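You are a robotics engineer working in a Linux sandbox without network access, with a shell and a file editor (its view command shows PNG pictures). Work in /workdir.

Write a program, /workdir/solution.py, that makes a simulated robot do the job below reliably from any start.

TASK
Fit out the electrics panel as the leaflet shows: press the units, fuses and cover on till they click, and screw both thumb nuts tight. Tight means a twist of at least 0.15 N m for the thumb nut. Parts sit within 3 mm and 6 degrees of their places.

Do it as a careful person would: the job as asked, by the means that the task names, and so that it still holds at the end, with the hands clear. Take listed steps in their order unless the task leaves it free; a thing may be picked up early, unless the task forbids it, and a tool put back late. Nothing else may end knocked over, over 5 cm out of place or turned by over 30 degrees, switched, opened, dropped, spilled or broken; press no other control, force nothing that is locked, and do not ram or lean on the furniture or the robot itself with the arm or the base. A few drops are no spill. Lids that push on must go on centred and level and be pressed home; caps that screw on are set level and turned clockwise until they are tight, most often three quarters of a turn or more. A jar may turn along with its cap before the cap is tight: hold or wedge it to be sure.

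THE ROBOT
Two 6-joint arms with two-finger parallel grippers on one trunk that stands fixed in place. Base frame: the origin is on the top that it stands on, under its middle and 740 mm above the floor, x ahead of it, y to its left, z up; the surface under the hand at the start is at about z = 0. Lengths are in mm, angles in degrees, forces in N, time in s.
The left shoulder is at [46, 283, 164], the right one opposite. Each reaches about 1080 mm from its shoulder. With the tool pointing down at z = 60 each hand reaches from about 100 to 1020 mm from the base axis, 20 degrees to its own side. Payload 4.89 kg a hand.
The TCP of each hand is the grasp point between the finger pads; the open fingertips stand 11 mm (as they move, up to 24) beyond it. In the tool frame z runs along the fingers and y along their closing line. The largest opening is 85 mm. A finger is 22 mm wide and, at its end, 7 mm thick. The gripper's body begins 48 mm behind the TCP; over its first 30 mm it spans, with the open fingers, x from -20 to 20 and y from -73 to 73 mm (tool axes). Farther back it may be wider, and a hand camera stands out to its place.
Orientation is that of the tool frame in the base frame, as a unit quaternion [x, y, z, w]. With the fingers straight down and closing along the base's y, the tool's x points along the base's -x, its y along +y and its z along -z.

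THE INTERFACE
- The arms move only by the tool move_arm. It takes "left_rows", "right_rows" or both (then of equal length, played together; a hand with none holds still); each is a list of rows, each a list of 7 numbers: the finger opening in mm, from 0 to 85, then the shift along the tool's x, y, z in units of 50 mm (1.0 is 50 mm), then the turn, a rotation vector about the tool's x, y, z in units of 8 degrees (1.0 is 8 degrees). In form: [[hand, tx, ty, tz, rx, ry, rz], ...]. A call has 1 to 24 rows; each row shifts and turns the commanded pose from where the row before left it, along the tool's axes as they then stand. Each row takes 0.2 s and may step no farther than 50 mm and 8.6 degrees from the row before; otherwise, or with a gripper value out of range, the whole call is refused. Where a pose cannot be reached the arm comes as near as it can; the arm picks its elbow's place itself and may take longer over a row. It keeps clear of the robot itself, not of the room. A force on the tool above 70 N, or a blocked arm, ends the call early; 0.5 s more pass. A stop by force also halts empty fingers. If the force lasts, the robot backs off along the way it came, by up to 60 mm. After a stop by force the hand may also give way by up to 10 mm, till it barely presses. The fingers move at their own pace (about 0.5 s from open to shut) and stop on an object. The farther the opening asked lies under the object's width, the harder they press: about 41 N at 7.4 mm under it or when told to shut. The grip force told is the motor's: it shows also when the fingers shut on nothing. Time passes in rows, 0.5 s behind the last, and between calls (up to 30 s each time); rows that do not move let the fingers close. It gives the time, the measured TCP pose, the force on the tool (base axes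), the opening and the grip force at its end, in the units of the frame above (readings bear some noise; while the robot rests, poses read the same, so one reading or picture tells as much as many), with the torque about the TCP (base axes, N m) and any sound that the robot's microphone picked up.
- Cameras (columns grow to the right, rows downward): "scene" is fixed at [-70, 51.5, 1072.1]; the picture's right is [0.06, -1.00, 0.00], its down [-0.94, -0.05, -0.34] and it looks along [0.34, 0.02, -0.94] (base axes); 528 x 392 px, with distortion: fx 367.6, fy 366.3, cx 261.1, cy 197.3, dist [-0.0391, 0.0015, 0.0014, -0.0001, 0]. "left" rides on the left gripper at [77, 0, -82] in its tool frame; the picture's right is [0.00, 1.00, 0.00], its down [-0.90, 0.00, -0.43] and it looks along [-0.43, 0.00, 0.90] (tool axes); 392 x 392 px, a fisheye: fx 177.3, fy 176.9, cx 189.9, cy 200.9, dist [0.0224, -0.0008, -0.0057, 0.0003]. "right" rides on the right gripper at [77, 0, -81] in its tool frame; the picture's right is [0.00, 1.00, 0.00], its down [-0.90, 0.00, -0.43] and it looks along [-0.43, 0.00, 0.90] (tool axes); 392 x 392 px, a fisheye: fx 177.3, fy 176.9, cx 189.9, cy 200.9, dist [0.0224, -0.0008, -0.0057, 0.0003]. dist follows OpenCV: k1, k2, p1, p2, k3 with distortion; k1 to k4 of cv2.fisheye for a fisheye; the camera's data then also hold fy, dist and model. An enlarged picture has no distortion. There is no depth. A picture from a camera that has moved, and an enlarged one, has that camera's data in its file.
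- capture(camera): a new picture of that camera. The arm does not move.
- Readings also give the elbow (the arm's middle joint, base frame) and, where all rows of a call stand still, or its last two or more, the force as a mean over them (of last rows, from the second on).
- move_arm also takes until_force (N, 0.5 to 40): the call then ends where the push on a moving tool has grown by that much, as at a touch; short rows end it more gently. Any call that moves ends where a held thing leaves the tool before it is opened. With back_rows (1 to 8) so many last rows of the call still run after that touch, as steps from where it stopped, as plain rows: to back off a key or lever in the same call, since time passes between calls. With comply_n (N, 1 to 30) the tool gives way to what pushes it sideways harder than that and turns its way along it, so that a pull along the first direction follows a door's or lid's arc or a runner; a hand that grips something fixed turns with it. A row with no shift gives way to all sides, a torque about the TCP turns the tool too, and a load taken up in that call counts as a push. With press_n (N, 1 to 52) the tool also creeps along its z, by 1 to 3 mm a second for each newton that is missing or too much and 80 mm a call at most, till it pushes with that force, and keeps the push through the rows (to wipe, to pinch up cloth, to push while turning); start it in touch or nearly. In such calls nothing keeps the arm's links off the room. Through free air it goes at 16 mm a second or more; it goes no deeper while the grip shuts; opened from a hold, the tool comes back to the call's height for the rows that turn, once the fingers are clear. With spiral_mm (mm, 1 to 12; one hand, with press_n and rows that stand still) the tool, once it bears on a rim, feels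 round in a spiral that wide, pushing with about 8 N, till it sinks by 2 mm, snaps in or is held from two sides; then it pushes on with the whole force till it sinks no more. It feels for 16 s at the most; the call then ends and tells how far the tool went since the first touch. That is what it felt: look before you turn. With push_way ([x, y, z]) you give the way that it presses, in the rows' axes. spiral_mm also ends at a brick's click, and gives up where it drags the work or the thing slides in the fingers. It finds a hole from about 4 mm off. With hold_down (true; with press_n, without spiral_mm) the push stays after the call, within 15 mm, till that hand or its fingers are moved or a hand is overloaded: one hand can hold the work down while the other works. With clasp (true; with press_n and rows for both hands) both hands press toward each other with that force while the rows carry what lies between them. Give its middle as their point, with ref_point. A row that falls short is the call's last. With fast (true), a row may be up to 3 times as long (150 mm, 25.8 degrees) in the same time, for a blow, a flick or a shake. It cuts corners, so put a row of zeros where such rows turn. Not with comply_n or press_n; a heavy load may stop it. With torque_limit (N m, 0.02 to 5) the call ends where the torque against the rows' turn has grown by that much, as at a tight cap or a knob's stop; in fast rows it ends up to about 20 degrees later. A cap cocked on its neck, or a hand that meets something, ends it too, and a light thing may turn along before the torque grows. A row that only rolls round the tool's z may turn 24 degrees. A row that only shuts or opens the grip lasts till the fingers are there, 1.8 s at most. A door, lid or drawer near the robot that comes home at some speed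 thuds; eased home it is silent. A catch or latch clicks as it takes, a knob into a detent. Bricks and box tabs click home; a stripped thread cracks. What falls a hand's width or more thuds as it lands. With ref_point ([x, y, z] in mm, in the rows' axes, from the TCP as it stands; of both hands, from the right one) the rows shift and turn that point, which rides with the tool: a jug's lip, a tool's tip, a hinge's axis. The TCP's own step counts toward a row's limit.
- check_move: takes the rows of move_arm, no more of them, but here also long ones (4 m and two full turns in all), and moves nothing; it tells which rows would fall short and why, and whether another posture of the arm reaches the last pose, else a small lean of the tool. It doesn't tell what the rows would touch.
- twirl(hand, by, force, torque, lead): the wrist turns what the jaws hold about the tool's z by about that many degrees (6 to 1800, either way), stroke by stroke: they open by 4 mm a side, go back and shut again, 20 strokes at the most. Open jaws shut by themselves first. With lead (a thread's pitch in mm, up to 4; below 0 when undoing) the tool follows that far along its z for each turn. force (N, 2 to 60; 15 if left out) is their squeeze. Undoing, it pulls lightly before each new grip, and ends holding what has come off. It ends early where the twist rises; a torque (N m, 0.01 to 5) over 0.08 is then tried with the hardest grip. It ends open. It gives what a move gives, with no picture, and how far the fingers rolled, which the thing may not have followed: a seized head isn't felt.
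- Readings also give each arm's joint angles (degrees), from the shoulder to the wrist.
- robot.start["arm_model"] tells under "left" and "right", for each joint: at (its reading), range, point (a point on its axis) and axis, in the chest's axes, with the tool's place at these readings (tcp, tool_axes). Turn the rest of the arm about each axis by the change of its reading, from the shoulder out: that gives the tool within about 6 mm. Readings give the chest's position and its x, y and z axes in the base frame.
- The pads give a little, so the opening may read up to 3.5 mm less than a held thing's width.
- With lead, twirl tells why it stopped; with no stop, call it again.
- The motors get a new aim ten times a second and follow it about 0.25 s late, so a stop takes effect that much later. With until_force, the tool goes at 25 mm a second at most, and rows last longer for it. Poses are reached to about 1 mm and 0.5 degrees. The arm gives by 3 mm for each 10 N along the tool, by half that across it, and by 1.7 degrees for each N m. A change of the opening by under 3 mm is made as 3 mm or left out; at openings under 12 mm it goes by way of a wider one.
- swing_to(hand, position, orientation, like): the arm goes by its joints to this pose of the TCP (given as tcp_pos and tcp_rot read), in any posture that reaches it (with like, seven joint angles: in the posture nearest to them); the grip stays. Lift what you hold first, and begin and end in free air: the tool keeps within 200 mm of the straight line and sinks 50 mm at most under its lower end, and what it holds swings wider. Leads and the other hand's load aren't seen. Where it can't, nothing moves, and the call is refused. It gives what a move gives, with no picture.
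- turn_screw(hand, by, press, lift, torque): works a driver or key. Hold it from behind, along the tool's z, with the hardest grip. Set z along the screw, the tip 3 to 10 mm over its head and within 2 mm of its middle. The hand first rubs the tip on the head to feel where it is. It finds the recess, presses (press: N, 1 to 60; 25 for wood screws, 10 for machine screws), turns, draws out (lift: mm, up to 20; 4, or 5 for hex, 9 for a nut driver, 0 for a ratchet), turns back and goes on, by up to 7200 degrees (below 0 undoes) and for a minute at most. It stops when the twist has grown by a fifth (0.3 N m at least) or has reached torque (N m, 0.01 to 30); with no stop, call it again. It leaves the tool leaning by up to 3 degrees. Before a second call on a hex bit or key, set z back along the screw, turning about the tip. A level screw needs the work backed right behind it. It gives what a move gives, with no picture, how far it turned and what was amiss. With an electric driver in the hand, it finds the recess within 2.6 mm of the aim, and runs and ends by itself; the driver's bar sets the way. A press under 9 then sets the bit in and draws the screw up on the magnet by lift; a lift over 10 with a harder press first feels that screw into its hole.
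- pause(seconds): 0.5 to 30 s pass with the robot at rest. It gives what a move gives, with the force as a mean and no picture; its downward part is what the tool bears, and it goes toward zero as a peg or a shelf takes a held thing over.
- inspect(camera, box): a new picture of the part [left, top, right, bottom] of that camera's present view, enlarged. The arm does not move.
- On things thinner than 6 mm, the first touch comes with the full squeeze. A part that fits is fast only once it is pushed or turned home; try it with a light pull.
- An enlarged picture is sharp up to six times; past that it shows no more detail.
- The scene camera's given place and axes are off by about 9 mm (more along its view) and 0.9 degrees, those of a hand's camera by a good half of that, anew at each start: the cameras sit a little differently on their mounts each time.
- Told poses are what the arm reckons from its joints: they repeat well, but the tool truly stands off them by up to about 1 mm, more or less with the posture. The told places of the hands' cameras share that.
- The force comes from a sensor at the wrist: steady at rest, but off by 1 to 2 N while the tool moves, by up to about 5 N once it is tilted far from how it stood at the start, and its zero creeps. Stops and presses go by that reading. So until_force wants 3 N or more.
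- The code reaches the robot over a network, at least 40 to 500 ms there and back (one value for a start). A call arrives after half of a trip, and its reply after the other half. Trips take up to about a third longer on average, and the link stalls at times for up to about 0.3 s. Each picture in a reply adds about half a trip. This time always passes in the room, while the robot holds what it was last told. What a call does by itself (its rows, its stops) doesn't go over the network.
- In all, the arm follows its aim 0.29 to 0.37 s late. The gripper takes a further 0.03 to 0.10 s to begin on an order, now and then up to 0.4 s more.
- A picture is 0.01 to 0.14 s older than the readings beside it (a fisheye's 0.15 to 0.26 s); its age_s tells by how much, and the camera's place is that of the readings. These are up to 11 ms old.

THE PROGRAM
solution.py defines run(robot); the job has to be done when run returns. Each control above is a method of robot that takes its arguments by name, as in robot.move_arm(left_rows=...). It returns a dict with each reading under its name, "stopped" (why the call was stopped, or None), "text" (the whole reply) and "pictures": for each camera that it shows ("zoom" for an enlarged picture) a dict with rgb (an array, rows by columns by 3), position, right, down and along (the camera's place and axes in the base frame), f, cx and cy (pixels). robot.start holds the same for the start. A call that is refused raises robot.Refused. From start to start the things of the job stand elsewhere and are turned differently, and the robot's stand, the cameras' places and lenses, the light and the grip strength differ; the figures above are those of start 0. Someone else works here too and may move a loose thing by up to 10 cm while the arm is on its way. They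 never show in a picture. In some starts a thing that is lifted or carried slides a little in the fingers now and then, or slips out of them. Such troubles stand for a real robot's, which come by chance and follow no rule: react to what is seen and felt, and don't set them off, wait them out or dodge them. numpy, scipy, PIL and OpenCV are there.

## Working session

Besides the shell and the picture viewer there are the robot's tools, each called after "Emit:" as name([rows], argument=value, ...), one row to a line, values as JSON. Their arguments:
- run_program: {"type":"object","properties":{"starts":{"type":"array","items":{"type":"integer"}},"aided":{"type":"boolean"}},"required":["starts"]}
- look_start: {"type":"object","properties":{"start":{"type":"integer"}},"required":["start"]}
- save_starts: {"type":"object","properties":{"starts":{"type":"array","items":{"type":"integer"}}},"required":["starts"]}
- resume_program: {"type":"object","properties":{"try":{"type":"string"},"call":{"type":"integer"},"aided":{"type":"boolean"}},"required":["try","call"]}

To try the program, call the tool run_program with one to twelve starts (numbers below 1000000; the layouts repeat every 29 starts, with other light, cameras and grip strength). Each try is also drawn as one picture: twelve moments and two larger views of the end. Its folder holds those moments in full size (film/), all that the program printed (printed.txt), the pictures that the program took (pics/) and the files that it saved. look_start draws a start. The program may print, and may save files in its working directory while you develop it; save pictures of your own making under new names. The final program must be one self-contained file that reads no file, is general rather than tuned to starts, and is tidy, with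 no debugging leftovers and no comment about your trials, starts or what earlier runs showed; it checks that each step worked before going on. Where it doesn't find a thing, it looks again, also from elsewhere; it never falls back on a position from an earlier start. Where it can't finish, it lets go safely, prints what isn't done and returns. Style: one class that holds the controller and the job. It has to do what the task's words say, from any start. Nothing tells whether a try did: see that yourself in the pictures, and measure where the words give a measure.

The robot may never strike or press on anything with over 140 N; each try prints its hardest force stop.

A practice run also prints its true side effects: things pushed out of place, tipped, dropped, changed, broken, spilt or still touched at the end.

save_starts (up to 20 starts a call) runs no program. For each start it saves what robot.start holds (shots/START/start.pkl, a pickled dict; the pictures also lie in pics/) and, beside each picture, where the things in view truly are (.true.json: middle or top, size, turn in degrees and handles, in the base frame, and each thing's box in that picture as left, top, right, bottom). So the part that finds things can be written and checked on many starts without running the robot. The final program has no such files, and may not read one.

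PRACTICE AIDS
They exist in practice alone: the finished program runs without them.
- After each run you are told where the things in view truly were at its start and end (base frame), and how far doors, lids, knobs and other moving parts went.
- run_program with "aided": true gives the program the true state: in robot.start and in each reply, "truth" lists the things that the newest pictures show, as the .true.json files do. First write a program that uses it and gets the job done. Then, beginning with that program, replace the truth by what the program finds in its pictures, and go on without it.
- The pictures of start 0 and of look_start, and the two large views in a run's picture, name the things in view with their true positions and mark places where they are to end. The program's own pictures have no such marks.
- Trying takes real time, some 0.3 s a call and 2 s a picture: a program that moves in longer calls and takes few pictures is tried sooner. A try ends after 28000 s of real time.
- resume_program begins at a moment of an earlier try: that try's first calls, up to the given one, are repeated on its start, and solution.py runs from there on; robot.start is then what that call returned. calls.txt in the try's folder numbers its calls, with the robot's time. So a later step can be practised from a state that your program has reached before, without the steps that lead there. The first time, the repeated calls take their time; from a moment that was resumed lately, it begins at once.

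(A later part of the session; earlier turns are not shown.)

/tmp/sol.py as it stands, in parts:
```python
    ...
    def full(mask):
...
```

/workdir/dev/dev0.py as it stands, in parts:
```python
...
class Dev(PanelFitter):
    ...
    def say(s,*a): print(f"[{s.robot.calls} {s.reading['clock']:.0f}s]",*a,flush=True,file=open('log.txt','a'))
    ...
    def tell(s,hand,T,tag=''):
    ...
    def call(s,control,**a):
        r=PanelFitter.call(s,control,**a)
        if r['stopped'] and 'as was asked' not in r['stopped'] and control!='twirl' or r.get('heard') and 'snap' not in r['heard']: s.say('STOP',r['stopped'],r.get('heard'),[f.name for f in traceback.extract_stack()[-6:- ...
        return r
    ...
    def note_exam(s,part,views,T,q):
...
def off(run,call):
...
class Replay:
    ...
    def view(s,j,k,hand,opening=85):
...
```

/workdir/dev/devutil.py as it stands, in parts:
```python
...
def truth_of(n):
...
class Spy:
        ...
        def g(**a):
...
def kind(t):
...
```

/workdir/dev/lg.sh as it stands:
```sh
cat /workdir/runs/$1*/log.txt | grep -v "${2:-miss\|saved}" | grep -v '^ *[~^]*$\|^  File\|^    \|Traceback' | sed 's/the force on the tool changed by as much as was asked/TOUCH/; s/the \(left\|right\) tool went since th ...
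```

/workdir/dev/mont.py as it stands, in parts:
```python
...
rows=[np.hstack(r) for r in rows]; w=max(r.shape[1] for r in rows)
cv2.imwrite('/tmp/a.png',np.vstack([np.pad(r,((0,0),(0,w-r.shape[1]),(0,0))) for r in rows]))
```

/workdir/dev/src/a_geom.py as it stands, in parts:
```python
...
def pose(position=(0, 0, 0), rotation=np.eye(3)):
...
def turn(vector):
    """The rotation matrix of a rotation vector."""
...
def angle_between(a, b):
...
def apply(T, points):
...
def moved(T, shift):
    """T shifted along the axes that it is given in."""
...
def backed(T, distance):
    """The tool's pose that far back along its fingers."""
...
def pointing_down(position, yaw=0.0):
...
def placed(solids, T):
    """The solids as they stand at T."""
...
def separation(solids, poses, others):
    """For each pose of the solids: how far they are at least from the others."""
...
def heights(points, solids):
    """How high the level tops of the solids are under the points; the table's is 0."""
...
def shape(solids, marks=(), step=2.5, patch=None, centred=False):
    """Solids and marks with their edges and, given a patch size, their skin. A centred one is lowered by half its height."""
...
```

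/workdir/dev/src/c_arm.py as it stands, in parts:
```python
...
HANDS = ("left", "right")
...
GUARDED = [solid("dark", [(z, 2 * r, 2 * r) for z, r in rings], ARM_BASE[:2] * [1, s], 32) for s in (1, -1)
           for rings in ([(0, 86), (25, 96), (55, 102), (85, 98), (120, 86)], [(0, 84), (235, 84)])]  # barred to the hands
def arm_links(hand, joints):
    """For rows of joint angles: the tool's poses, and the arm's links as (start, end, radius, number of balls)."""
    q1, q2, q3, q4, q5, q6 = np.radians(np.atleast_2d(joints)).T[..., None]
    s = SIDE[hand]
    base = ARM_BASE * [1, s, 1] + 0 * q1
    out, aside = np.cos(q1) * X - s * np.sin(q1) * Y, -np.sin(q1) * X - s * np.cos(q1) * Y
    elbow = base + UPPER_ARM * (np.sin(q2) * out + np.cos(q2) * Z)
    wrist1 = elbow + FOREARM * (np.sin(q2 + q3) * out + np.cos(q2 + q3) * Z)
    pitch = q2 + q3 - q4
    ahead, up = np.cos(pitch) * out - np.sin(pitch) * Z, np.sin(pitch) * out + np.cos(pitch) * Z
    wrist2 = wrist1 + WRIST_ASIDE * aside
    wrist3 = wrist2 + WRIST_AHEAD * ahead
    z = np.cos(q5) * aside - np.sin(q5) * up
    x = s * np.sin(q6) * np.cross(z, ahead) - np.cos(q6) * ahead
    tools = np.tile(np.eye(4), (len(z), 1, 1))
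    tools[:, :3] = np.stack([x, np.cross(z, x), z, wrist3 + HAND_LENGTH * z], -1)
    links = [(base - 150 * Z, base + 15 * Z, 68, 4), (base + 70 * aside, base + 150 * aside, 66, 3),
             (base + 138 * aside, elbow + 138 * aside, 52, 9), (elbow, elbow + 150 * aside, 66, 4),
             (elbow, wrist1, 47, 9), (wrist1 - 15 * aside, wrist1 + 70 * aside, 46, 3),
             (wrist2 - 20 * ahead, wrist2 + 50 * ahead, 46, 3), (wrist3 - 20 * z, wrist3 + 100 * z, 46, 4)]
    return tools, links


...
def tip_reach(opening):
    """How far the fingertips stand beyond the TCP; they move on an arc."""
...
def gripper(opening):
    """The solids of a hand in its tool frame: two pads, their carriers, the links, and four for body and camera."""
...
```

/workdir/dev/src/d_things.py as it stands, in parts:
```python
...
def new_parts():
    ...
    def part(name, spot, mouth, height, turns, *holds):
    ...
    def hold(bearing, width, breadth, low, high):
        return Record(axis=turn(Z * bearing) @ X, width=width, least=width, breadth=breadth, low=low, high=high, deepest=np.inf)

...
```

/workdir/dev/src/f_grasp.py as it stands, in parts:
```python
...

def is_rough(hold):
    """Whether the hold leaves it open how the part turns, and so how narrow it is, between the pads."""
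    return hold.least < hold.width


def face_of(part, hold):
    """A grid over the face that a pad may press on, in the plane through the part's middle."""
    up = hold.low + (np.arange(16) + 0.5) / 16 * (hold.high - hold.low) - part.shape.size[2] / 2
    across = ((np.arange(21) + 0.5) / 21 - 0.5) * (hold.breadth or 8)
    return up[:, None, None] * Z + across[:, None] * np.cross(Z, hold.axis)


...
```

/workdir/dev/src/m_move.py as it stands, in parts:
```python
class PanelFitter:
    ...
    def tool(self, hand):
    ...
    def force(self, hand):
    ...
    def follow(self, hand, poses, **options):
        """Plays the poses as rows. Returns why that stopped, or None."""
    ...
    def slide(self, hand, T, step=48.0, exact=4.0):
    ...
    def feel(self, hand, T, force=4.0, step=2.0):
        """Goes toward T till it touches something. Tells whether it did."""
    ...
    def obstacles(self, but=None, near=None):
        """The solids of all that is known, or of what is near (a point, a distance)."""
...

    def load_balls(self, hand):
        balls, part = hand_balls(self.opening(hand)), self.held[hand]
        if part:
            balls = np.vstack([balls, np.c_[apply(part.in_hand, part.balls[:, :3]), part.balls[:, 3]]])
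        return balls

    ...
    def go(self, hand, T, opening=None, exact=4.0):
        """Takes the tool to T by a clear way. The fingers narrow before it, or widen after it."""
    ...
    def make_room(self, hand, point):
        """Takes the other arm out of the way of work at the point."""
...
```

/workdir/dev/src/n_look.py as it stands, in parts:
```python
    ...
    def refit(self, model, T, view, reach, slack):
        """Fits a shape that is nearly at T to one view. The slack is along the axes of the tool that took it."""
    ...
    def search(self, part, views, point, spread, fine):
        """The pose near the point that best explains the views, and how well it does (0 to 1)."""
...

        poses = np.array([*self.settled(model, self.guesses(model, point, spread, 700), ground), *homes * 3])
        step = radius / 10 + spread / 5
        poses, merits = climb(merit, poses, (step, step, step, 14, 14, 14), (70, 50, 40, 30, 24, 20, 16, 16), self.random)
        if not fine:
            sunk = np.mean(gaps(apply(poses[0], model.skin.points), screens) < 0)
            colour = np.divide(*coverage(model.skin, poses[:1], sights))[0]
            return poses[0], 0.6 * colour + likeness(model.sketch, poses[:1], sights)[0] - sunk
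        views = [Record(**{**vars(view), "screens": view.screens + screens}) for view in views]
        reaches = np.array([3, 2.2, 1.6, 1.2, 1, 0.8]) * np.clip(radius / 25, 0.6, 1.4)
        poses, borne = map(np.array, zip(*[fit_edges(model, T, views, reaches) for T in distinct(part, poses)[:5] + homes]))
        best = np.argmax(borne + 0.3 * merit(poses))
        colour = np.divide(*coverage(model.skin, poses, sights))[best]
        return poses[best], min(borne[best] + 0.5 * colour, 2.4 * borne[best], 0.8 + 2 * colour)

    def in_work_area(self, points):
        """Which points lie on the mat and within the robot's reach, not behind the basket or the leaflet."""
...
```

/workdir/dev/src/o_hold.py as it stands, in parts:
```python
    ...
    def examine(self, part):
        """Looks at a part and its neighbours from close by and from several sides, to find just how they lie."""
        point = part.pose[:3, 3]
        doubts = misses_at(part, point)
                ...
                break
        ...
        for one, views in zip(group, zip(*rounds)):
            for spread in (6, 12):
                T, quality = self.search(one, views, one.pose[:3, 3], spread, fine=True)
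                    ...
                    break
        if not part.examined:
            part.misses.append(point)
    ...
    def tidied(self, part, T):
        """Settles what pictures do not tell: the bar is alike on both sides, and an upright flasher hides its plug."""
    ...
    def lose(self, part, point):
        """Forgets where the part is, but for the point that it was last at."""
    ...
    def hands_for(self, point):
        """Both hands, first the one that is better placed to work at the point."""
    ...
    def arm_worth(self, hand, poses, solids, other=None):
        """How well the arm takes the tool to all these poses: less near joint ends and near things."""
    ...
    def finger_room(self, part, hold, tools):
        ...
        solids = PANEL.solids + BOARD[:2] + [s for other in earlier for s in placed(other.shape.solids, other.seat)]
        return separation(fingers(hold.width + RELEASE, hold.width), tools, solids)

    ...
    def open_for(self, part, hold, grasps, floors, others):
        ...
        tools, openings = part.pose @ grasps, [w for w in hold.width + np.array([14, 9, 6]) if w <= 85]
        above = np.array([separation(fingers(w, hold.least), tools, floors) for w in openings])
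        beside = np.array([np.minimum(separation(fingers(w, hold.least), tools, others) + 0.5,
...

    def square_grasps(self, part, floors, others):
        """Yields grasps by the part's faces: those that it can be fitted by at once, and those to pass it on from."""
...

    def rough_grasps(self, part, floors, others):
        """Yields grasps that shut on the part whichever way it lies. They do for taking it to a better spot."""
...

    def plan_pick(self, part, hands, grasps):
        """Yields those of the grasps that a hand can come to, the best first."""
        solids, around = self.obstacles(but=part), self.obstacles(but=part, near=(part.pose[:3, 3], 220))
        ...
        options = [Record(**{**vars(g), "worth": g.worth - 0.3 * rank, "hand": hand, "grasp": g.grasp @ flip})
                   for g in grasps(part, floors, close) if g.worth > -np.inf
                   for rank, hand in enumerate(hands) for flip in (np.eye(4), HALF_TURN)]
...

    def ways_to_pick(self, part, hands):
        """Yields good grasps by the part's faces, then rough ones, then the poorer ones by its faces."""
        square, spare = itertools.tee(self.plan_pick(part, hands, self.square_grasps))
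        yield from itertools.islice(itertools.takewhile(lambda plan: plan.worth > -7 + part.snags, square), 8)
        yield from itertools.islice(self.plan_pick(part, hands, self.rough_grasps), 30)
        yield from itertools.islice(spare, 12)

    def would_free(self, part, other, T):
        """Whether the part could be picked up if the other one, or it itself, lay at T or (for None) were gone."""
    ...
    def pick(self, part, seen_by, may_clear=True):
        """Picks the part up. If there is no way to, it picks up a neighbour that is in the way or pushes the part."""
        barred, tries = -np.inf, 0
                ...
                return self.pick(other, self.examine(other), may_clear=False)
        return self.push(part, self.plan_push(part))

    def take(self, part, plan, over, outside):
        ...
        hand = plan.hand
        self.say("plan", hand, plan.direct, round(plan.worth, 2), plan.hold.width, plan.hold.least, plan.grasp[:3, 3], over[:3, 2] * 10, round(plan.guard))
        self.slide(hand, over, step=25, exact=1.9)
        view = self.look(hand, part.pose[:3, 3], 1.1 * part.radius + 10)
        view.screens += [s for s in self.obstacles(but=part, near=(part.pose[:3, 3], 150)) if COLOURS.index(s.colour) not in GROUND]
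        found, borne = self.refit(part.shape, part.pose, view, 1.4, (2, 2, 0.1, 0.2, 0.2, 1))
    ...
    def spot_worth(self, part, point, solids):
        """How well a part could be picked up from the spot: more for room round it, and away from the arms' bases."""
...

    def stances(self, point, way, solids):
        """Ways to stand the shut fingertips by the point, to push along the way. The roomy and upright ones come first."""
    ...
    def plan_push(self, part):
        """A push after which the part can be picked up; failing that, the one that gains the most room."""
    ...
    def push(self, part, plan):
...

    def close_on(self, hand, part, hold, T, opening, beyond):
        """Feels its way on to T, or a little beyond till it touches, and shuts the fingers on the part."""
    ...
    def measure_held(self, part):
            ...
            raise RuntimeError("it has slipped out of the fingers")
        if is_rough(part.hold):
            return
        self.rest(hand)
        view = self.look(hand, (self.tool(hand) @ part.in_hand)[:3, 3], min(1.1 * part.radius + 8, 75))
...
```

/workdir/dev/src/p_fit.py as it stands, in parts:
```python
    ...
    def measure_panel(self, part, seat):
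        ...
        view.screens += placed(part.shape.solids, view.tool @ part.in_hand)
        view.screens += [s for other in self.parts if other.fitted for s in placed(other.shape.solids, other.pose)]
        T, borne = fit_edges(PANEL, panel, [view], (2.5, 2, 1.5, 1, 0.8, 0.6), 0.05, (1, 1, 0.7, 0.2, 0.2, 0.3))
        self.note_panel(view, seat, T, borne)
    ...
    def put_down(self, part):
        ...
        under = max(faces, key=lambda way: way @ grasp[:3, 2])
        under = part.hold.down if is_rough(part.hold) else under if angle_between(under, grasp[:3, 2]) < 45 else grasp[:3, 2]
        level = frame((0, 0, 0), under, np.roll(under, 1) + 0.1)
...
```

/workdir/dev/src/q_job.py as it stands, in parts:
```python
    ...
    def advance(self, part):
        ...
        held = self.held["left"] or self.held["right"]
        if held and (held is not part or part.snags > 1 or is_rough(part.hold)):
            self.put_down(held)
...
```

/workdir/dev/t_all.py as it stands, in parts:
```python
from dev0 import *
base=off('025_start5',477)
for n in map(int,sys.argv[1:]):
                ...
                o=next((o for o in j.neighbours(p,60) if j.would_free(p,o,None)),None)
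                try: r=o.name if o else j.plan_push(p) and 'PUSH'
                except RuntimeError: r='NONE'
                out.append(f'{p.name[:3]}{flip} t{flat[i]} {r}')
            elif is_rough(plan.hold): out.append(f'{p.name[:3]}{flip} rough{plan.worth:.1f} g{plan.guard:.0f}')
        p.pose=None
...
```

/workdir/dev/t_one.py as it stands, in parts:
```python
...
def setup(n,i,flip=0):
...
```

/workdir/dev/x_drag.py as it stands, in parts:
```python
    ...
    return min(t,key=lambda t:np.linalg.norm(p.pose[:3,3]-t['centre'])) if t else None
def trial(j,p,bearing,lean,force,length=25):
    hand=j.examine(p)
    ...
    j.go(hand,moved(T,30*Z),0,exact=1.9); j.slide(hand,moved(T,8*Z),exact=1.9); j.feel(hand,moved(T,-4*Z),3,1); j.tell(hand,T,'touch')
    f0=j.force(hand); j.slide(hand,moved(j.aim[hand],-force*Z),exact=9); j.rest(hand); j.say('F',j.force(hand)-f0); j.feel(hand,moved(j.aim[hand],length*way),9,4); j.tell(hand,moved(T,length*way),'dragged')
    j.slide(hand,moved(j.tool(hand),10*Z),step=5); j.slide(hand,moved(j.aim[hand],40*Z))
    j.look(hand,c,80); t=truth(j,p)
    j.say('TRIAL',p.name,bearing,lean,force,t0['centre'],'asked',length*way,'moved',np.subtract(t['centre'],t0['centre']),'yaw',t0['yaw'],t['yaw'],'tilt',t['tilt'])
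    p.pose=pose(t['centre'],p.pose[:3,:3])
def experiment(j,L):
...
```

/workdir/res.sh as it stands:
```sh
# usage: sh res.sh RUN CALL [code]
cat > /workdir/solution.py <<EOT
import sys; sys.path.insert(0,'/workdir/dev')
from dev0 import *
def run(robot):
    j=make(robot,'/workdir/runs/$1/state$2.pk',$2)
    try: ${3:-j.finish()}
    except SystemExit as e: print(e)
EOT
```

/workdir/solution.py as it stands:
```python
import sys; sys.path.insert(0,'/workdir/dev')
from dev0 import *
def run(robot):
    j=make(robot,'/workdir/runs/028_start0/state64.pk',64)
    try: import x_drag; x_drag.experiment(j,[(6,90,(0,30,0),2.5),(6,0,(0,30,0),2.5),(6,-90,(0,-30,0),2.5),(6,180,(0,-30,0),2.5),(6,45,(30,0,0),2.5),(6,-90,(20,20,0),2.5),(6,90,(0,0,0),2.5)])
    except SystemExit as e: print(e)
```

```bash
cd /workdir/dev; python - <<'EOF'
import re
def sub(f,a,b,n=1):
    s=open('src/'+f).read(); assert s.count(a)>=1,(f,a); 
    assert n!=1 or s.count(a)==1,(f,a,s.count(a))
    open('src/'+f,'w').write(s.replace(a,b))
def cut(f,a,b,new=''):
    s=open('src/'+f).read(); i=s.index(a); k=s.index(b,i); open('src/'+f,'w').write(s[:i]+new+s[k:])
open('ed.py','w').write('''def sub(f,a,b,n=1):
    s=open('/workdir/dev/src/'+f).read(); assert s.count(a)>=1,(f,a)
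    assert n!=1 or s.count(a)==1,(f,a,s.count(a))
    open('/workdir/dev/src/'+f,'w').write(s.replace(a,b))
def cut(f,a,b,new=''):
    s=open('/workdir/dev/src/'+f).read(); i=s.index(a); k=s.index(b,i) if b else len(s); open('/workdir/dev/src/'+f,'w').write(s[:i]+new+s[k:])
''')
# arm girth
sub('c_arm.py','(elbow, wrist1, 47, 9), (wrist1 - 15 * aside, wrist1 + 70 * aside, 46, 3),','(elbow, wrist1, 50, 9), (wrist1 - 10 * aside, wrist1 + 60 * aside, 64, 3),')
sub('c_arm.py','(wrist2 - 20 * ahead, wrist2 + 50 * ahead, 46, 3), (wrist3 - 20 * z, wrist3 + 100 * z, 46, 4)]','(wrist2 - 15 * ahead, wrist2 + 50 * ahead, 56, 3), (wrist3 - 20 * z, wrist3 + 100 * z, 48, 4)]')
# no rough grasps
cut('f_grasp.py','def is_rough(hold):','def face_of')
sub('d_things.py','width=width, least=width, breadth','width=width, breadth')
cut('o_hold.py','    def rough_grasps(','    def plan_pick(')
sub('o_hold.py','hold.least','hold.width',0)
sub('o_hold.py','plan.hold.width, plan.hold.width,','plan.hold.width,')
sub('o_hold.py','''        if is_rough(part.hold):
            return
''','')
sub('o_hold.py','def plan_pick(self, part, hands, grasps):\n        """Yields those of the grasps that a hand can come to, the best first."""','def plan_pick(self, part, hands):\n        """Yields the grasps that a hand can come to, the best first."""')
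sub('o_hold.py','for g in grasps(part, floors, close) if g.worth > -np.inf','for g in self.grasps_on(part, floors, close) if g.worth > -np.inf')
sub('o_hold.py','def square_grasps(','def grasps_on(')
cut('o_hold.py','    def ways_to_pick(','    def would_free(','''    def ways_to_pick(self, part, hands):
        """The best few grasps. Poor ones are among them only when other things have failed."""
        return itertools.islice(itertools.takewhile(lambda plan: plan.worth > -6 - part.snags / 2, self.plan_pick(part, hands)), 20)

''')
sub('o_hold.py','or pushes the part."""','or drags the part."""')
sub('o_hold.py','return self.push(part, self.plan_push(part))','return self.drag(part, self.plan_drag(part))')
cut('o_hold.py','    def stances(','    def close_on(','''    def stances(self, part, solids):
        """Poses at which the shut fingertips rest on the part, flat or with one edge. The roomy and upright ones come first."""
        body, shut, count = placed(part.shape.solids, part.pose), gripper(0), 1200
        leans = self.random.choice([0, 0, 14, -14, 24, -24, 33, -33, 40, -40], count)
        under, astray = self.random.uniform(-6, 6, (count, 2)), self.random.uniform(-1, 1, (count, 2)) * part.radius / 4
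        tools = np.array([pointing_down((0, 0, 0), self.random.uniform(0, 360)) @ pose(rotation=turn(X * lean)) for lean in leans])
        tips = np.c_[under[:, 0], np.where(leans, -6.6 * np.sign(tools[:, 2, 1]), under[:, 1]), np.full(count, tip_reach(0))]
        tools[:, :3, 3] = body[0].corners.mean((0, 1)) + np.c_[astray, np.zeros(count)] - np.einsum("nij,nj->ni", tools[:, :3, :3], tips)
        for _ in range(5):
            tools[:, 2, 3] -= separation(shut[:2], tools, body).clip(None, 0)
        room = np.minimum(separation(shut, tools, GUARDED) - 2, separation(shut, tools, solids) - 1.5)
        worth = room.clip(None, 8) / 8 - np.abs(leans) / 30 - np.abs(under[:, 0]) / 10 - np.linalg.norm(astray, axis=1) / 4
        return np.array([tools[i] for i in np.argsort(-worth) if room[i] > 0][:60])

    def drags(self, part):
        """Yields a hand, its pose with the shut fingertips on the part, and a shift that takes the part toward more room."""
        centre, solids, shut = part.pose[:3, 3], self.obstacles(but=part), gripper(0)
        around = self.obstacles(but=part, near=(centre, 330))
        floors, options = self.floors(around)[0], []
        for bearing, length in itertools.product(np.arange(self.random.uniform(0, 15), 360, 15), (18, 35, 60, 95)):
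            shifts = np.linspace(0, length, length // 8 + 1)[:, None] * (turn(Z * bearing) @ X)
            end = centre + shifts[-1]
            slid = np.array([moved(part.pose, shift + Z) for shift in shifts])
            room, grounds = separation(part.shape.solids, slid, around), heights(centre + shifts, floors)
            if room.min() > min(room[0] - 0.5, 0) and room[-1] > 0 and np.ptp(grounds[2:]) < 1 and self.in_work_area(end[None])[0]:
                options.append((self.spot_worth(part, np.r_[end[:2], grounds[-1]], around) - length / 100, shifts))
        stances = self.stances(part, around)
        for _, shifts in sorted(options, key=lambda option: -option[0]):
            fit = stances
            for shift in shifts[::-1] if len(fit) else ():
                tools = fit + pose(shift) - np.eye(4)
                fit = fit[(separation(shut, tools, GUARDED) > 2) & (separation(shut, tools, around) > 1.5)]
            for T, hand in itertools.product(fit[:12], self.hands_for(centre)):
                ends = np.array([backed(moved(T, shift + 12 * Z), back) for shift in shifts[[0, -1]] for back in (0, 25, 50, 100)])
                if (self.arm_worth(hand, [T, moved(T, shifts[-1]), ends[3], ends[-1]], solids) > -np.inf
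                        and separation(shut, ends, GUARDED + around).min() > 2):
                    yield Record(hand=hand, tool=T, shift=shifts[-1])
                    break

    def plan_drag(self, part):
        """A drag after which the part can be picked up; failing that, the one that gains the most room."""
        drags, spare = itertools.tee(self.drags(part))
        for drag in itertools.islice(drags, 10):
            if self.would_free(part, part, moved(part.pose, drag.shift)):
                return drag
        for drag in spare:
            return drag
        raise RuntimeError("no way was found to grasp it")

    def drag(self, part, plan):
        """Presses lightly on the part with the shut fingertips and draws it along."""
        hand, T = plan.hand, plan.tool
        self.say("drag", hand, T[:3, 3], T[:3, 2] * 10, plan.shift)
        self.make_room(hand, T[:3, 3])
        self.go(hand, backed(moved(T, 12 * Z), 100), 0)
        self.slide(hand, backed(moved(T, 12 * Z), 10), step=25, exact=1.9)
        self.slide(hand, moved(T, 8 * Z), exact=1.9)
        self.lose(part, part.pose[:3, 3])
        if self.feel(hand, moved(T, -6 * Z), 3, 1):
            self.slide(hand, moved(self.aim[hand], -2.2 * Z))
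            self.feel(hand, moved(self.aim[hand], plan.shift), 9, 4)
            part.last_at[:2] += (self.tool(hand) - T)[:2, 3]
        self.tell(hand, moved(T, plan.shift), "dragged")
        self.slide(hand, moved(self.tool(hand), 12 * Z), step=6)
        self.slide(hand, backed(self.aim[hand], 100), step=20)

''')
sub('p_fit.py','''        under = part.hold.down if is_rough(part.hold) else under if angle_between''','''        under = under if angle_between''')
sub('q_job.py',' or part.snags > 1 or is_rough(part.hold)):',' or part.snags > 1):')
# screens
sub('m_move.py','''    def load_balls(self, hand):''','''    def screens(self, part, point):
        """What may hide the part's edges near the point. The board is taken a little lower, as the part may rest on it."""
        floors, others = self.floors(self.obstacles(but=part, near=(point, 200)))
        return placed(floors, pose(-2 * Z)) + others

    def load_balls(self, hand):''')
sub('o_hold.py','''view.screens += [s for s in self.obstacles(but=part, near=(part.pose[:3, 3], 150)) if COLOURS.index(s.colour) not in GROUND]''','''view.screens += self.screens(part, part.pose[:3, 3])''')
sub('n_look.py','''"screens": view.screens + screens})''','''"screens": view.screens + self.screens(part, point)})''')
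sub('p_fit.py','''        view.screens += [s for other in self.parts if other.fitted for s in placed(other.shape.solids, other.pose)]
        T, borne = self.refit(part.shape, seat''','''        view.screens += [s for other in self.parts if other.fitted and other is not part for s in placed(other.shape.solids, other.pose)]
        T, borne = self.refit(part.shape, seat''')
cut('o_hold.py','            for spread in (6, 12):','        if not part.examined:','''            T, quality = None, 0.0
            for spread in (6, 12, 8):
                if quality < 0.8:
                    found = self.search(one, views, one.pose[:3, 3], spread, fine=True)
                    T, quality = max((T, quality), found, key=lambda fit: fit[1])
            self.note_exam(one, views, T, quality)
            if quality > (0.45 if doubts and one is part else 0.6):
                one.pose, one.examined = self.tidied(one, T), True
''')
EOF
sed -i 's/; p.hold.least=getattr(p.hold,.least.,p.hold.width)//' dev0.py
sed -i "s/if r\['stopped'\] and 'as was asked' not in r\['stopped'\] and control!='twirl' or/if r['stopped'] and 'as was asked' not in r['stopped'] and 'it sank' not in r['stopped'] and control!='twirl' or 'leant' in r['text'] or/; s/s.say('STOP',r\['stopped'\],/s.say('STOP',r['stopped'],re.findall('.*leant.*',r['text']),/" dev0.py
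python - <<'EOF'
s=open('/workdir/dev/t_all.py').read()
s=s.replace("r=o.name if o else j.plan_push(p) and 'PUSH'","t0=time.time(); r=o.name if o else chain(j,p)").replace("elif is_rough(plan.hold): out.append(f'{p.name[:3]}{flip} rough{plan.worth:.1f} g{plan.guard:.0f}')","elif plan.worth<-5: out.append(f'{p.name[:3]}{flip} w{plan.worth:.1f} g{plan.guard:.0f}')")
s=s.replace("base=off(","""def chain(j,p):
    r=''; t0=time.time()
    for k in range(3):
        d=j.plan_drag(p); r+=f"drag {d.hand[0]}{angle_between(d.tool[:3,2],-Z):.0f} {d.shift[:2].round()}"; p.pose=moved(p.pose,d.shift)
        if any(j.ways_to_pick(p,HANDS)): return r+f' {time.time()-t0:.0f}s'
    return r+' STUCK'
base=off(""")
open('/workdir/dev/t_all.py','w').write(s)
EOF
(timeout 560 python t_all.py $(seq 0 14) > /tmp/a.txt 2>&1 &  timeout 560 python t_all.py $(seq 15 28) > /tmp/b.txt 2>&1; wait); cat /tmp/a.txt /tmp/b.txt | cut -c1-260
```

```text
0  red0 t87 drag r0 [-44. -84.] 1s; red180 t87 drag r0 [-39. -87.] 1s; blu0 w-5.8 g15; yel0 t87 drag l0 [ 12. -13.]drag l0 [ -3. -18.]drag r0 [  1. -18.] STUCK; yel180 t87 drag l0 [16. -8.] 1s; gre0 t87 drag r14 [15.  9.]drag r14 [-16.   9.] 4s; gre180 t87 dra
1  red0 w-6.0 g72; blu0 w-5.7 g63; gre0 t87 drag r24 [-17. -93.] 1s; gre180 t87 drag r24 [-21. -93.] 1s; thu0 t0 drag l0 [-60.   5.] 2s
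2  red0 t87 drag l0 [-35.   1.]drag l0 [-7. 16.]drag l0 [-13.  12.] STUCK; blu0 w-5.3 g173; blu180 w-5.3 g158; yel0 w-5.3 g8; yel180 t65 thumb nut; gre180 w-5.0 g193; thu0 w-5.6 g10
3  gre0 t87 drag l0 [-60.  -5.] 1s; gre180 t87 drag l0 [-60.  -2.] 1s; thu0 t90 drag l33 [59. 12.]drag l40 [18. -3.]drag l33 [18.  1.] STUCK
4  red0 w-5.9 g204; yel0 t87 drag l40 [-18.  -3.]drag l40 [18. -1.]drag l40 [-18.  -0.] STUCK; yel180 t87 drag r33 [35. -2.]drag r24 [18.  0.]drag r33 [18.  1.] STUCK
5  gre0 t87 drag l0 [-27. -22.] 1s; gre180 t87 drag l0 [-33. -12.] 1s
6  red0 w-5.0 g201; red180 t87 drag r0 [-57. -18.] 1s; yel180 w-5.8 g173; gre0 t87 drag r33 [-21. -93.] 1s; gre180 t87 drag r33 [-10. -94.] 1s
7  blu0 t87 drag l0 [33. 11.] 1s; blu180 t87 drag l0 [33. 12.] 1s; yel0 w-5.9 g212; gre0 t87 drag r0 [-49. -35.] 1s; gre180 t87 drag r0 [-56. -23.]drag r0 [ -1. -18.]drag r0 [ -2. -18.] STUCK; thu0 t55 drag r24 [ -9. -59.] 2s
8  red0 t87 drag r0 [-60.   1.] 1s; red180 t87 drag r0 [-35.  -2.] 2s; blu0 t87 thumb nut; blu180 t87 thumb nut; yel0 t87 drag r0 [ 25. -54.] 1s; yel180 w-5.7 g60; gre0 w-5.9 g161; thu0 t0 drag l33 [33. 13.]drag l0 [18. -0.]drag l0 [35.  0.] STUCK
9  red0 w-5.7 g63; blu180 w-5.7 g82; 6 unseen
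10  blu0 t87 drag r33 [  4. -95.]drag r0 [-26. -91.] 3s; blu180 t87 drag r33 [  0. -95.]drag r0 [-22. -93.] 3s; yel0 w-5.0 g236; gre0 w-5.3 g152
11  blu0 t87 drag r0 [34. -9.] 1s; blu180 w-5.7 g54; yel180 w-5.7 g254; thu0 w-5.7 g20
12  blu0 t87 drag r24 [-24. -92.]drag r0 [ 16. -31.]drag r0 [-46. -83.] 4s; blu180 t87 drag r33 [41. 44.]drag r0 [  7. -16.] 3s; yel0 t87 drag r33 [34. -6.]drag r33 [15. 58.]drag r33 [  3. -18.] STUCK; yel180 t87 NONE
13  red0 w-5.3 g235; blu0 t87 drag r24 [-17.   5.]drag r24 [60. -0.]drag r24 [18.  3.] STUCK; blu180 t87 NONE; gre0 t87 drag r0 [ 46. -39.] 1s; gre180 t87 drag r0 [ 43. -42.] 1s
14  red0 t87 drag r0 [-44. -84.] 1s; red180 t87 drag r0 [-39. -87.] 1s; blu0 t87 drag l40 [-13. -94.] 0s; blu180 t87 drag r40 [-13. -94.] 0s; gre0 t87 drag l0 [-19.  29.] 1s; gre180 t87 drag l0 [-15.  11.]drag l0 [-13.  33.] 3s
15  red0 w-5.2 g71; yel0 w-5.2 g130; yel180 t134 drag l0 [-72. -61.] 1s; gre0 w-5.1 g149; gre180 w-5.7 g174
16  red0 w-5.8 g212; blu0 t87 drag r0 [ 30. -17.] 1s; blu180 t87 drag r0 [ 21. -56.] 1s; yel180 w-5.7 g73
17  red180 w-5.9 g114; blu0 t87 drag r0 [-67. -68.] 1s; blu180 t87 drag r0 [-60. -74.] 1s; gre180 w-6.0 g120
18 nobasket blu0 t90 drag l0 [-50.  32.] 1s; blu180 t90 drag l0 [-54.  26.] 1s; yel0 t87 drag r40 [-16. -94.] 1s; yel180 t87 drag l40 [ -7. -95.] 1s; gre180 w-5.8 g208; thu0 t0 drag r0 [33. 12.]drag l33 [18.  2.]drag l40 [18. -0.] STUCK
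19  yel0 t87 green fuse; yel180 t87 green fuse
20 nobasket blu0 t87 drag r0 [-60.  -0.] 1s; blu180 t87 drag r0 [-49. -35.] 1s; yel0 w-5.6 g1
21  blu0 t87 drag r0 [18.  1.] 1s; blu180 t87 drag r0 [18. -3.] 1s; gre0 t87 drag r0 [28. 20.] 1s; gre180 t87 drag r0 [ 33. -11.] 1s; thu0 t90 drag l33 [93. 18.]drag l24 [18.  4.]drag r33 [18. -3.] STUCK
22 nobasket 5 unseen; 6 unseen
23 nobasket blu180 w-6.0 g122; gre0 t87 drag r0 [ 10. -15.] 1s; gre180 t87 drag r0 [  6. -17.] 1s
24 nobasket red0 t87 drag r0 [-18.  57.] 2s; red180 t87 drag r0 [-14.  11.]drag r0 [-1. 18.]drag l0 [-1. 18.] STUCK; blu180 w-5.4 g66; yel0 w-5.9 g179; gre180 w-5.7 g32; thu0 t0 drag r14 [-34. -89.] 2s
25 nobasket red0 t87 drag r40 [-51. -80.]drag r24 [-34. -89.] 2s; red180 t87 drag r40 [ -1. -18.]drag r33 [-62. -72.] 2s; yel0 w-5.7 g101; gre180 w-5.7 g48; thu0 t90 drag r0 [-20. -93.] 1s
26 nobasket red0 w-5.8 g226; blu0 t87 drag r0 [-80. -51.] 1s; blu180 t87 drag r0 [-78. -54.] 1s; gre0 w-5.6 g253; gre180 t87 drag r0 [-48. -36.] 1s
27 nobasket red0 t87 drag r0 [-50.  32.] 2s; red180 t87 drag r0 [-62. -72.] 2s; 5 unseen; yel0 t87 drag l0 [-59. -10.] 1s; yel180 t87 drag l0 [-59. -11.] 1s; gre0 t87 drag r0 [ 56. -21.] 1s; gre180 w-5.7 g38
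28  red0 t87 drag l0 [-53. -29.] 1s; red180 t87 drag l0 [-57. -19.] 1s; yel0 t87 drag r0 [34. -6.] 1s; yel180 t87 drag r0 [ 33. -12.] 1s; gre0 t87 drag l0 [-59. -10.] 1s; gre180 t87 drag l0 [-58. -16.] 1s; thu0 w-5.8 g19
```

```bash
cd /workdir/dev; python - <<'EOF'
from ed import *
sub('o_hold.py','plan.worth > -6 - part.snags / 2','plan.worth > -7 - part.snags / 2')
EOF
sed -i 's/plan.worth<-5:/plan.worth<-6.3:/' t_all.py
(timeout 560 python t_all.py $(seq 0 14) > /tmp/a.txt 2>&1 &  timeout 560 python t_all.py $(seq 15 28) > /tmp/b.txt 2>&1; wait); cat /tmp/a.txt /tmp/b.txt | sed 's/ t87//g; s/drag //g; s/\. */ /g' | cut -c1-260
```

```text
0  red0 r0 [-44 -84 ] 1s; red180 r0 [-39 -87 ] 1s; yel0 w-6 7 g257; yel180 w-6 6 g258; gre0 r0 [-15 9 ] 2s; gre180 r0 [35 -1 ]r14 [-32 15 ] 3s
1  gre0 w-6 8 g9; gre180 w-6 9 g4; thu0 w-6 4 g204
2  red0 w-6 3 g189; yel180 t65 thumb nut
3  gre0 l0 [-60 -5 ] 1s; gre180 l0 [-60 -2 ] 1s; thu0 t90 r33 [-57 19 ] 1s
4  yel0 l40 [-18 -3 ]l40 [18 -1 ]l40 [-18 -0 ] STUCK; yel180 r33 [35 -2 ]r24 [18 0 ]r33 [18 1 ] STUCK
5  gre0 l0 [-35 4 ] 1s
6  gre0 r33 [-17 -93 ] 1s; gre180 r40 [-21 -93 ] 1s
7  blu0 w-6 4 g138; blu180 l0 [34 9 ] 1s; gre0 w-6 6 g253; gre180 r0 [-53 28 ] 1s; thu0 t55 r24 [-21 -56 ] 2s
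8  red0 r0 [-60 1 ] 1s; red180 r0 [-60 -4 ] 1s; blu0 thumb nut; blu180 thumb nut
9  6 unseen
10  blu0 r33 [-13 -59 ] 1s; blu180 r33 [ -0 -60 ] 1s
11  
12  blu0 r24 [-24 -92 ] 1s; blu180 r24 [22 27 ]r24 [17 30 ]r33 [ 8 34 ] STUCK; yel0 r33 [35 -1 ]r40 [ 30 -18 ]r40 [-15 10 ] STUCK; yel180 NONE
13  blu0 r24 [-17 5 ]r24 [60 -0 ]r24 [18 3 ] STUCK; blu180 NONE; gre0 r0 [ 46 -39 ] 1s; gre180 r0 [60 0 ] 1s
14  red0 r0 [-44 -84 ] 1s; red180 r0 [-39 -87 ] 1s; blu0 l40 [-13 -94 ] 0s; blu180 r40 [-13 -94 ] 1s; gre0 w-6 7 g230; gre180 w-6 6 g227
15  yel180 w-6 3 g134
16  blu0 w-7 0 g6; blu180 w-7 0 g7
17  blu0 r0 [-67 -68 ] 1s; blu180 r0 [-60 -74 ] 1s
18 nobasket blu0 t90 l0 [-57 18 ] 1s; blu180 t90 l0 [-53 28 ] 1s; yel0 r40 [-19 -93 ] 1s; yel180 r40 [  0 -95 ] 1s; thu0 t0 l33 [57 18 ] 2s
19  yel0 green fuse; yel180 green fuse
20 nobasket blu0 r0 [-60 -0 ] 1s; blu180 r0 [-60 -6 ] 1s
21  blu0 w-6 4 g59; gre0 r0 [29 20 ] 1s; gre180 r0 [34 -8 ] 1s; thu0 t90 r33 [92 26 ]l40 [18 -4 ]l33 [18 -2 ] STUCK
22 nobasket 5 unseen; 6 unseen
23 nobasket gre0 w-6 4 g216; gre180 w-6 6 g220
24 nobasket red0 w-6 6 g231; red180 w-6 8 g229; thu0 t0 r0 [-29 -91 ] 3s
25 nobasket red0 r40 [-51 -80 ]r24 [-34 -89 ] 3s; red180 r40 [ -1 -18 ]r33 [-62 -72 ] 2s; thu0 t90 r0 [-20 -93 ] 1s
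26 nobasket blu0 r0 [-80 -51 ] 1s; blu180 r0 [-78 -54 ] 1s; gre180 w-6 8 g260
27 nobasket red0 r0 [-57 18 ] 1s; red180 r0 [-54 26 ] 1s; 5 unseen; yel0 l0 [-60 -6 ] 1s; yel180 l0 [-60 -6 ] 1s
28  red0 l0 [-53 -29 ] 1s; red180 l0 [-57 -19 ] 1s; yel0 r0 [34 -6 ] 1s; yel180 r0 [35 -4 ] 1s; gre0 l0 [-58 -13 ] 1s; gre180 l0 [-59 -12 ] 1s
```

```bash
cd /workdir/dev; cat > t_map.py <<'EOF'
from t_one import *
ims=[]
for n in map(int,sys.argv[1:]):
    j,p=setup(n,4); im=np.full((520,480,3),255,np.uint8)
    def px(P): P=np.atleast_2d(P); return np.c_[(600-P[:,1])*1.2,(400-P[:,0])*1.2].astype(np.int32)
    for s in j.obstacles()[3:]+GUARDED: cv2.polylines(im,[cv2.convexHull(px(s.corners.reshape(-1,3)))],True,(90,90,90),1)
    cv2.polylines(im,[cv2.convexHull(px(j.fixtures['basket'][0].corners[0]))],True,(0,120,255),1)
    for t in truth_of(n):
        k=kind(t)
        if k and 'fuse' in k:
            T=pose(t['centre'],turn(Z*(t['yaw']-90))@turn(X*87.3)); cv2.fillConvexPoly(im,cv2.convexHull(px(apply(T,SHAPES[k].hull))),dict(r=(0,0,255),b=(255,0,0),y=(0,200,220),g=(0,160,0))[k[0]])
        elif k=='thumb nut': cv2.circle(im,tuple(px(t['centre'])[0]),14,(0,0,0),-1)
    cv2.putText(im,str(n),(10,30),0,1,(0,0,0),2); ims.append(im)
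cv2.imwrite('/tmp/a.png',np.hstack(ims))
EOF
python t_map.py 4 12 13 21
```

```text
(no output)
```

View /tmp/a.png

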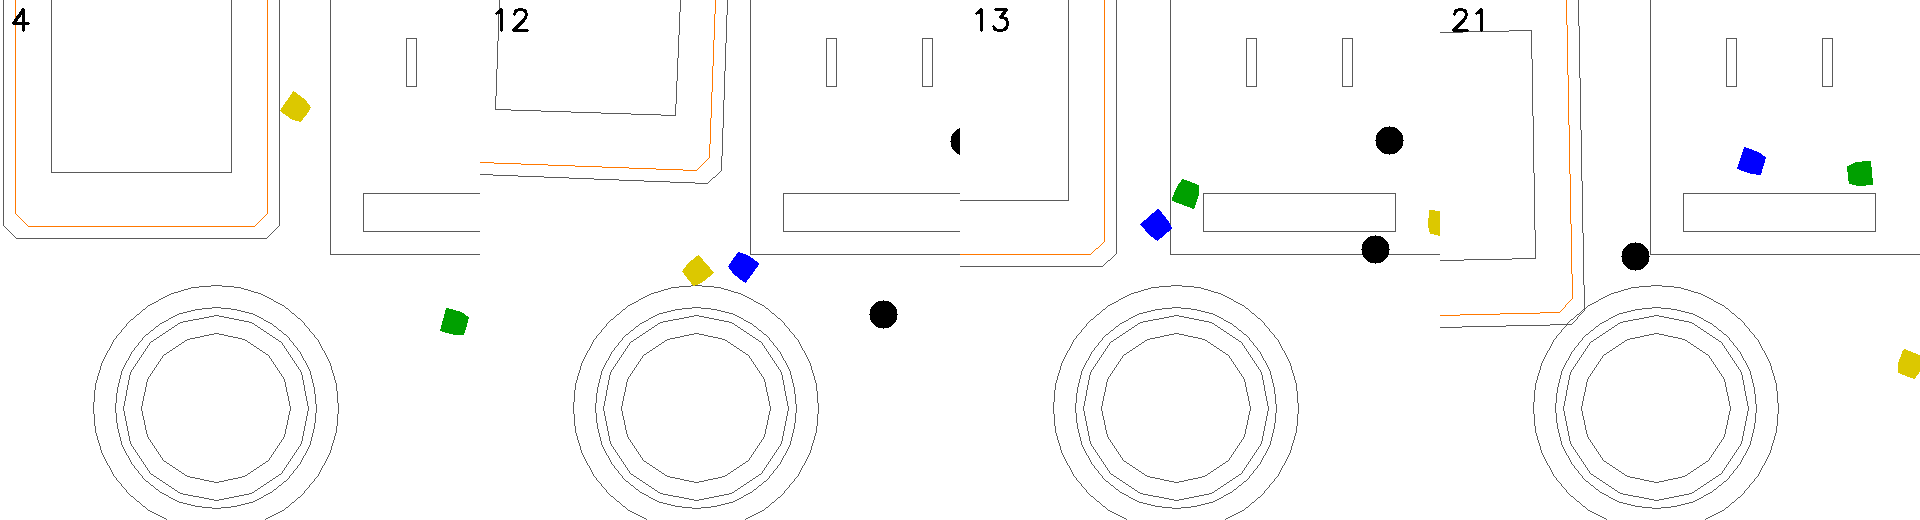

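```bash
cd /workdir; python - <<'EOF'
s=open('dev/x_drag.py').read()
s=s.replace("def trial(j,p,bearing,lean,force,length=25):","def trial(j,p,bearing,lean,force,length,angle):")
s=s.replace("j.feel(hand,moved(j.aim[hand],length*way),9,4)","a=j.aim[hand]; j.follow(hand,[pose(c+k*length*way,turn(Z*angle*k))@pose(-c)@a for k in np.linspace(0,1,16)[1:]],until_force=9)")
s=s.replace("lean,force,t0","lean,force,angle,t0").replace("j.say('F',j.force(hand)-f0); ","")
s=s.replace("p.pose=pose(t['centre'],p.pose[:3,:3])","p.pose=pose(t['centre'],turn(Z*(t['yaw']-t0['yaw']))@p.pose[:3,:3])")
open('dev/x_drag.py','w').write(s)
EOF
sh res.sh 028_start0 64 "import x_drag; x_drag.experiment(j,[(6,90,(0,0,0),2.5,0,45),(6,90,(0,0,0),2.5,20,-45),(6,45,(30,0,0),2.5,0,40),(6,-90,(30,0,0),2.5,20,-40),(6,90,(-35,0,0),2.5,18,40),(6,-90,(20,0,0),2.5,35,40)])"
```

```text
(no output)
```

Emit:
resume_program(try="028_start0", call=64, aided=true)

```text
start 0: the program ran to its end; ended at 280 s after 107 calls; force stops 0; side effects: none; picture: runs/036_start0/film.png
truly, at the start (base frame, mm): bike battery middle [459.0, 393.0, 58.0], turned -16.0 degrees; battery clamp bar middle [348.0, 317.0, 26.0], turned -90.0 degrees; thumb nut middle [171.0, 259.0, 7.0], turned 170.0 degrees; thumb nut middle [139.0, 91.0, 7.0], turned 59.0 degrees; red blade fuse middle [145.0, 300.0, 3.0], turned 61.0 degrees; blue blade fuse middle [194.0, 308.0, 15.0], turned 20.0 degrees; yellow blade fuse middle [110.0, 14.0, 3.0], turned 157.0 degrees; green blade fuse middle [241.0, 440.0, 3.0], turned -130.0 degrees; fuse cover middle [233.0, -210.0, 25.0], turned -90.0 degrees; ignition unit middle [448.0, -215.0, 38.0], turned 41.0 degrees; finned regulator middle [399.0, -291.0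, 25.0], turned 117.0 degrees; starter relay middle [463.0, -129.0, 26.0], turned -142.0 degrees; flasher can middle [463.0, -339.0, 22.0], turned -75.0 degrees; electrics leaflet middle [617.0, 52.0, 133.0], turned -88.0 degrees; electrics panel middle [363.0, 55.0, 76.0], turned -90.0 degrees; electrics board middle [343.0, 55.0, 11.0], turned -90.0 degrees
truly, at the end (base frame, mm): bike battery middle [459.0, 393.0, 58.0], turned -16.0 degrees; battery clamp bar middle [348.0, 317.0, 26.0], turned -90.0 degrees; thumb nut middle [171.0, 259.0, 7.0], turned 170.0 degrees; thumb nut middle [139.0, 91.0, 7.0], turned 59.0 degrees; red blade fuse middle [145.0, 300.0, 3.0], turned 61.0 degrees; blue blade fuse middle [194.0, 308.0, 15.0], turned 20.0 degrees; yellow blade fuse middle [110.0, 26.0, 3.0], turned -177.0 degrees; green blade fuse middle [241.0, 440.0, 3.0], turned -130.0 degrees; fuse cover middle [233.0, -210.0, 25.0], turned -90.0 degrees; ignition unit middle [448.0, -215.0, 38.0], turned 41.0 degrees; finned regulator middle [399.0, -291.0, 25.0], turned 117.0 degrees; starter relay middle [463.0, -129.0, 26.0], turned -142.0 degrees; flasher can middle [463.0, -339.0, 22.0], turned -75.0 degrees; electrics board middle [343.0, 55.0, 11.0], turned -90.0 degrees; electrics panel middle [363.0, 55.0, 76.0], turned -90.0 degrees
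```

```bash
cd /workdir; sh dev/lg.sh 036 "miss\|saved\|exam\|touch\|way in" 230 | sed 's/ M \[[^]]*\]//; s/op 0.0//'
```

```text
[78 108s] dragged off [0.5 0.4 -0.6 -0.1 -0.3 44.9] F [-0.6 -1.6 5.4]  []
[81 111s] TRIAL yellow fuse 90 (0, 0, 0) 2.5 45 [110.0, 14.0, 3.0] asked [0. 0. 0.] moved [-1. 1. 0.] yaw 157.0 177.0 tilt 87
[96 140s] dragged off [0.1 -0.7 -0.3 0. -0.1 -44.7] F [0.4 -1.1 4.6]  []
[99 142s] TRIAL yellow fuse 90 (0, 0, 0) 2.5 -45 [109.0, 15.0, 3.0] asked [0. 20. 0.] moved [1. 21. 0.] yaw 177.0 138.0 tilt 87
[116 184s] dragged off [3.6 2.7 -2.5 -0.1 -0.1 40. ] F [-1.4 -2. 6.7]  []
[119 186s] TRIAL yellow fuse 45 (30, 0, 0) 2.5 40 [110.0, 36.0, 3.0] asked [0. 0. 0.] moved [0. -3. 0.] yaw 138.0 178.0 tilt 87
[134 218s] dragged off [-3.8 -1.5 -2.3 0.6 -0.4 -40. ] F [-0.7 2.2 4. ]  []
[137 220s] TRIAL yellow fuse -90 (30, 0, 0) 2.5 -40 [110.0, 33.0, 3.0] asked [0. -20. 0.] moved [1. -17. 0.] yaw 178.0 138.0 tilt 87
[151 250s] dragged off [3.6 3.1 -2.1 -0.1 0.1 39.9] F [0.4 -3.1 5.3]  []
[154 252s] TRIAL yellow fuse 90 (-35, 0, 0) 2.5 40 [111.0, 16.0, 3.0] asked [0. 18. 0.] moved [0. 14. 0.] yaw 138.0 178.0 tilt 87
[168 277s] dragged off [-0.2 31.1 -1.9 0.2 0.2 4.7] F [0.9 -0.8 -0.1]  ['TOUCH']
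[171 279s] TRIAL yellow fuse -90 (20, 0, 0) 2.5 40 [111.0, 30.0, 3.0] asked [0. -35. 0.] moved [-1. -4. 0.] yaw 178.0 -177.0 tilt 87
```

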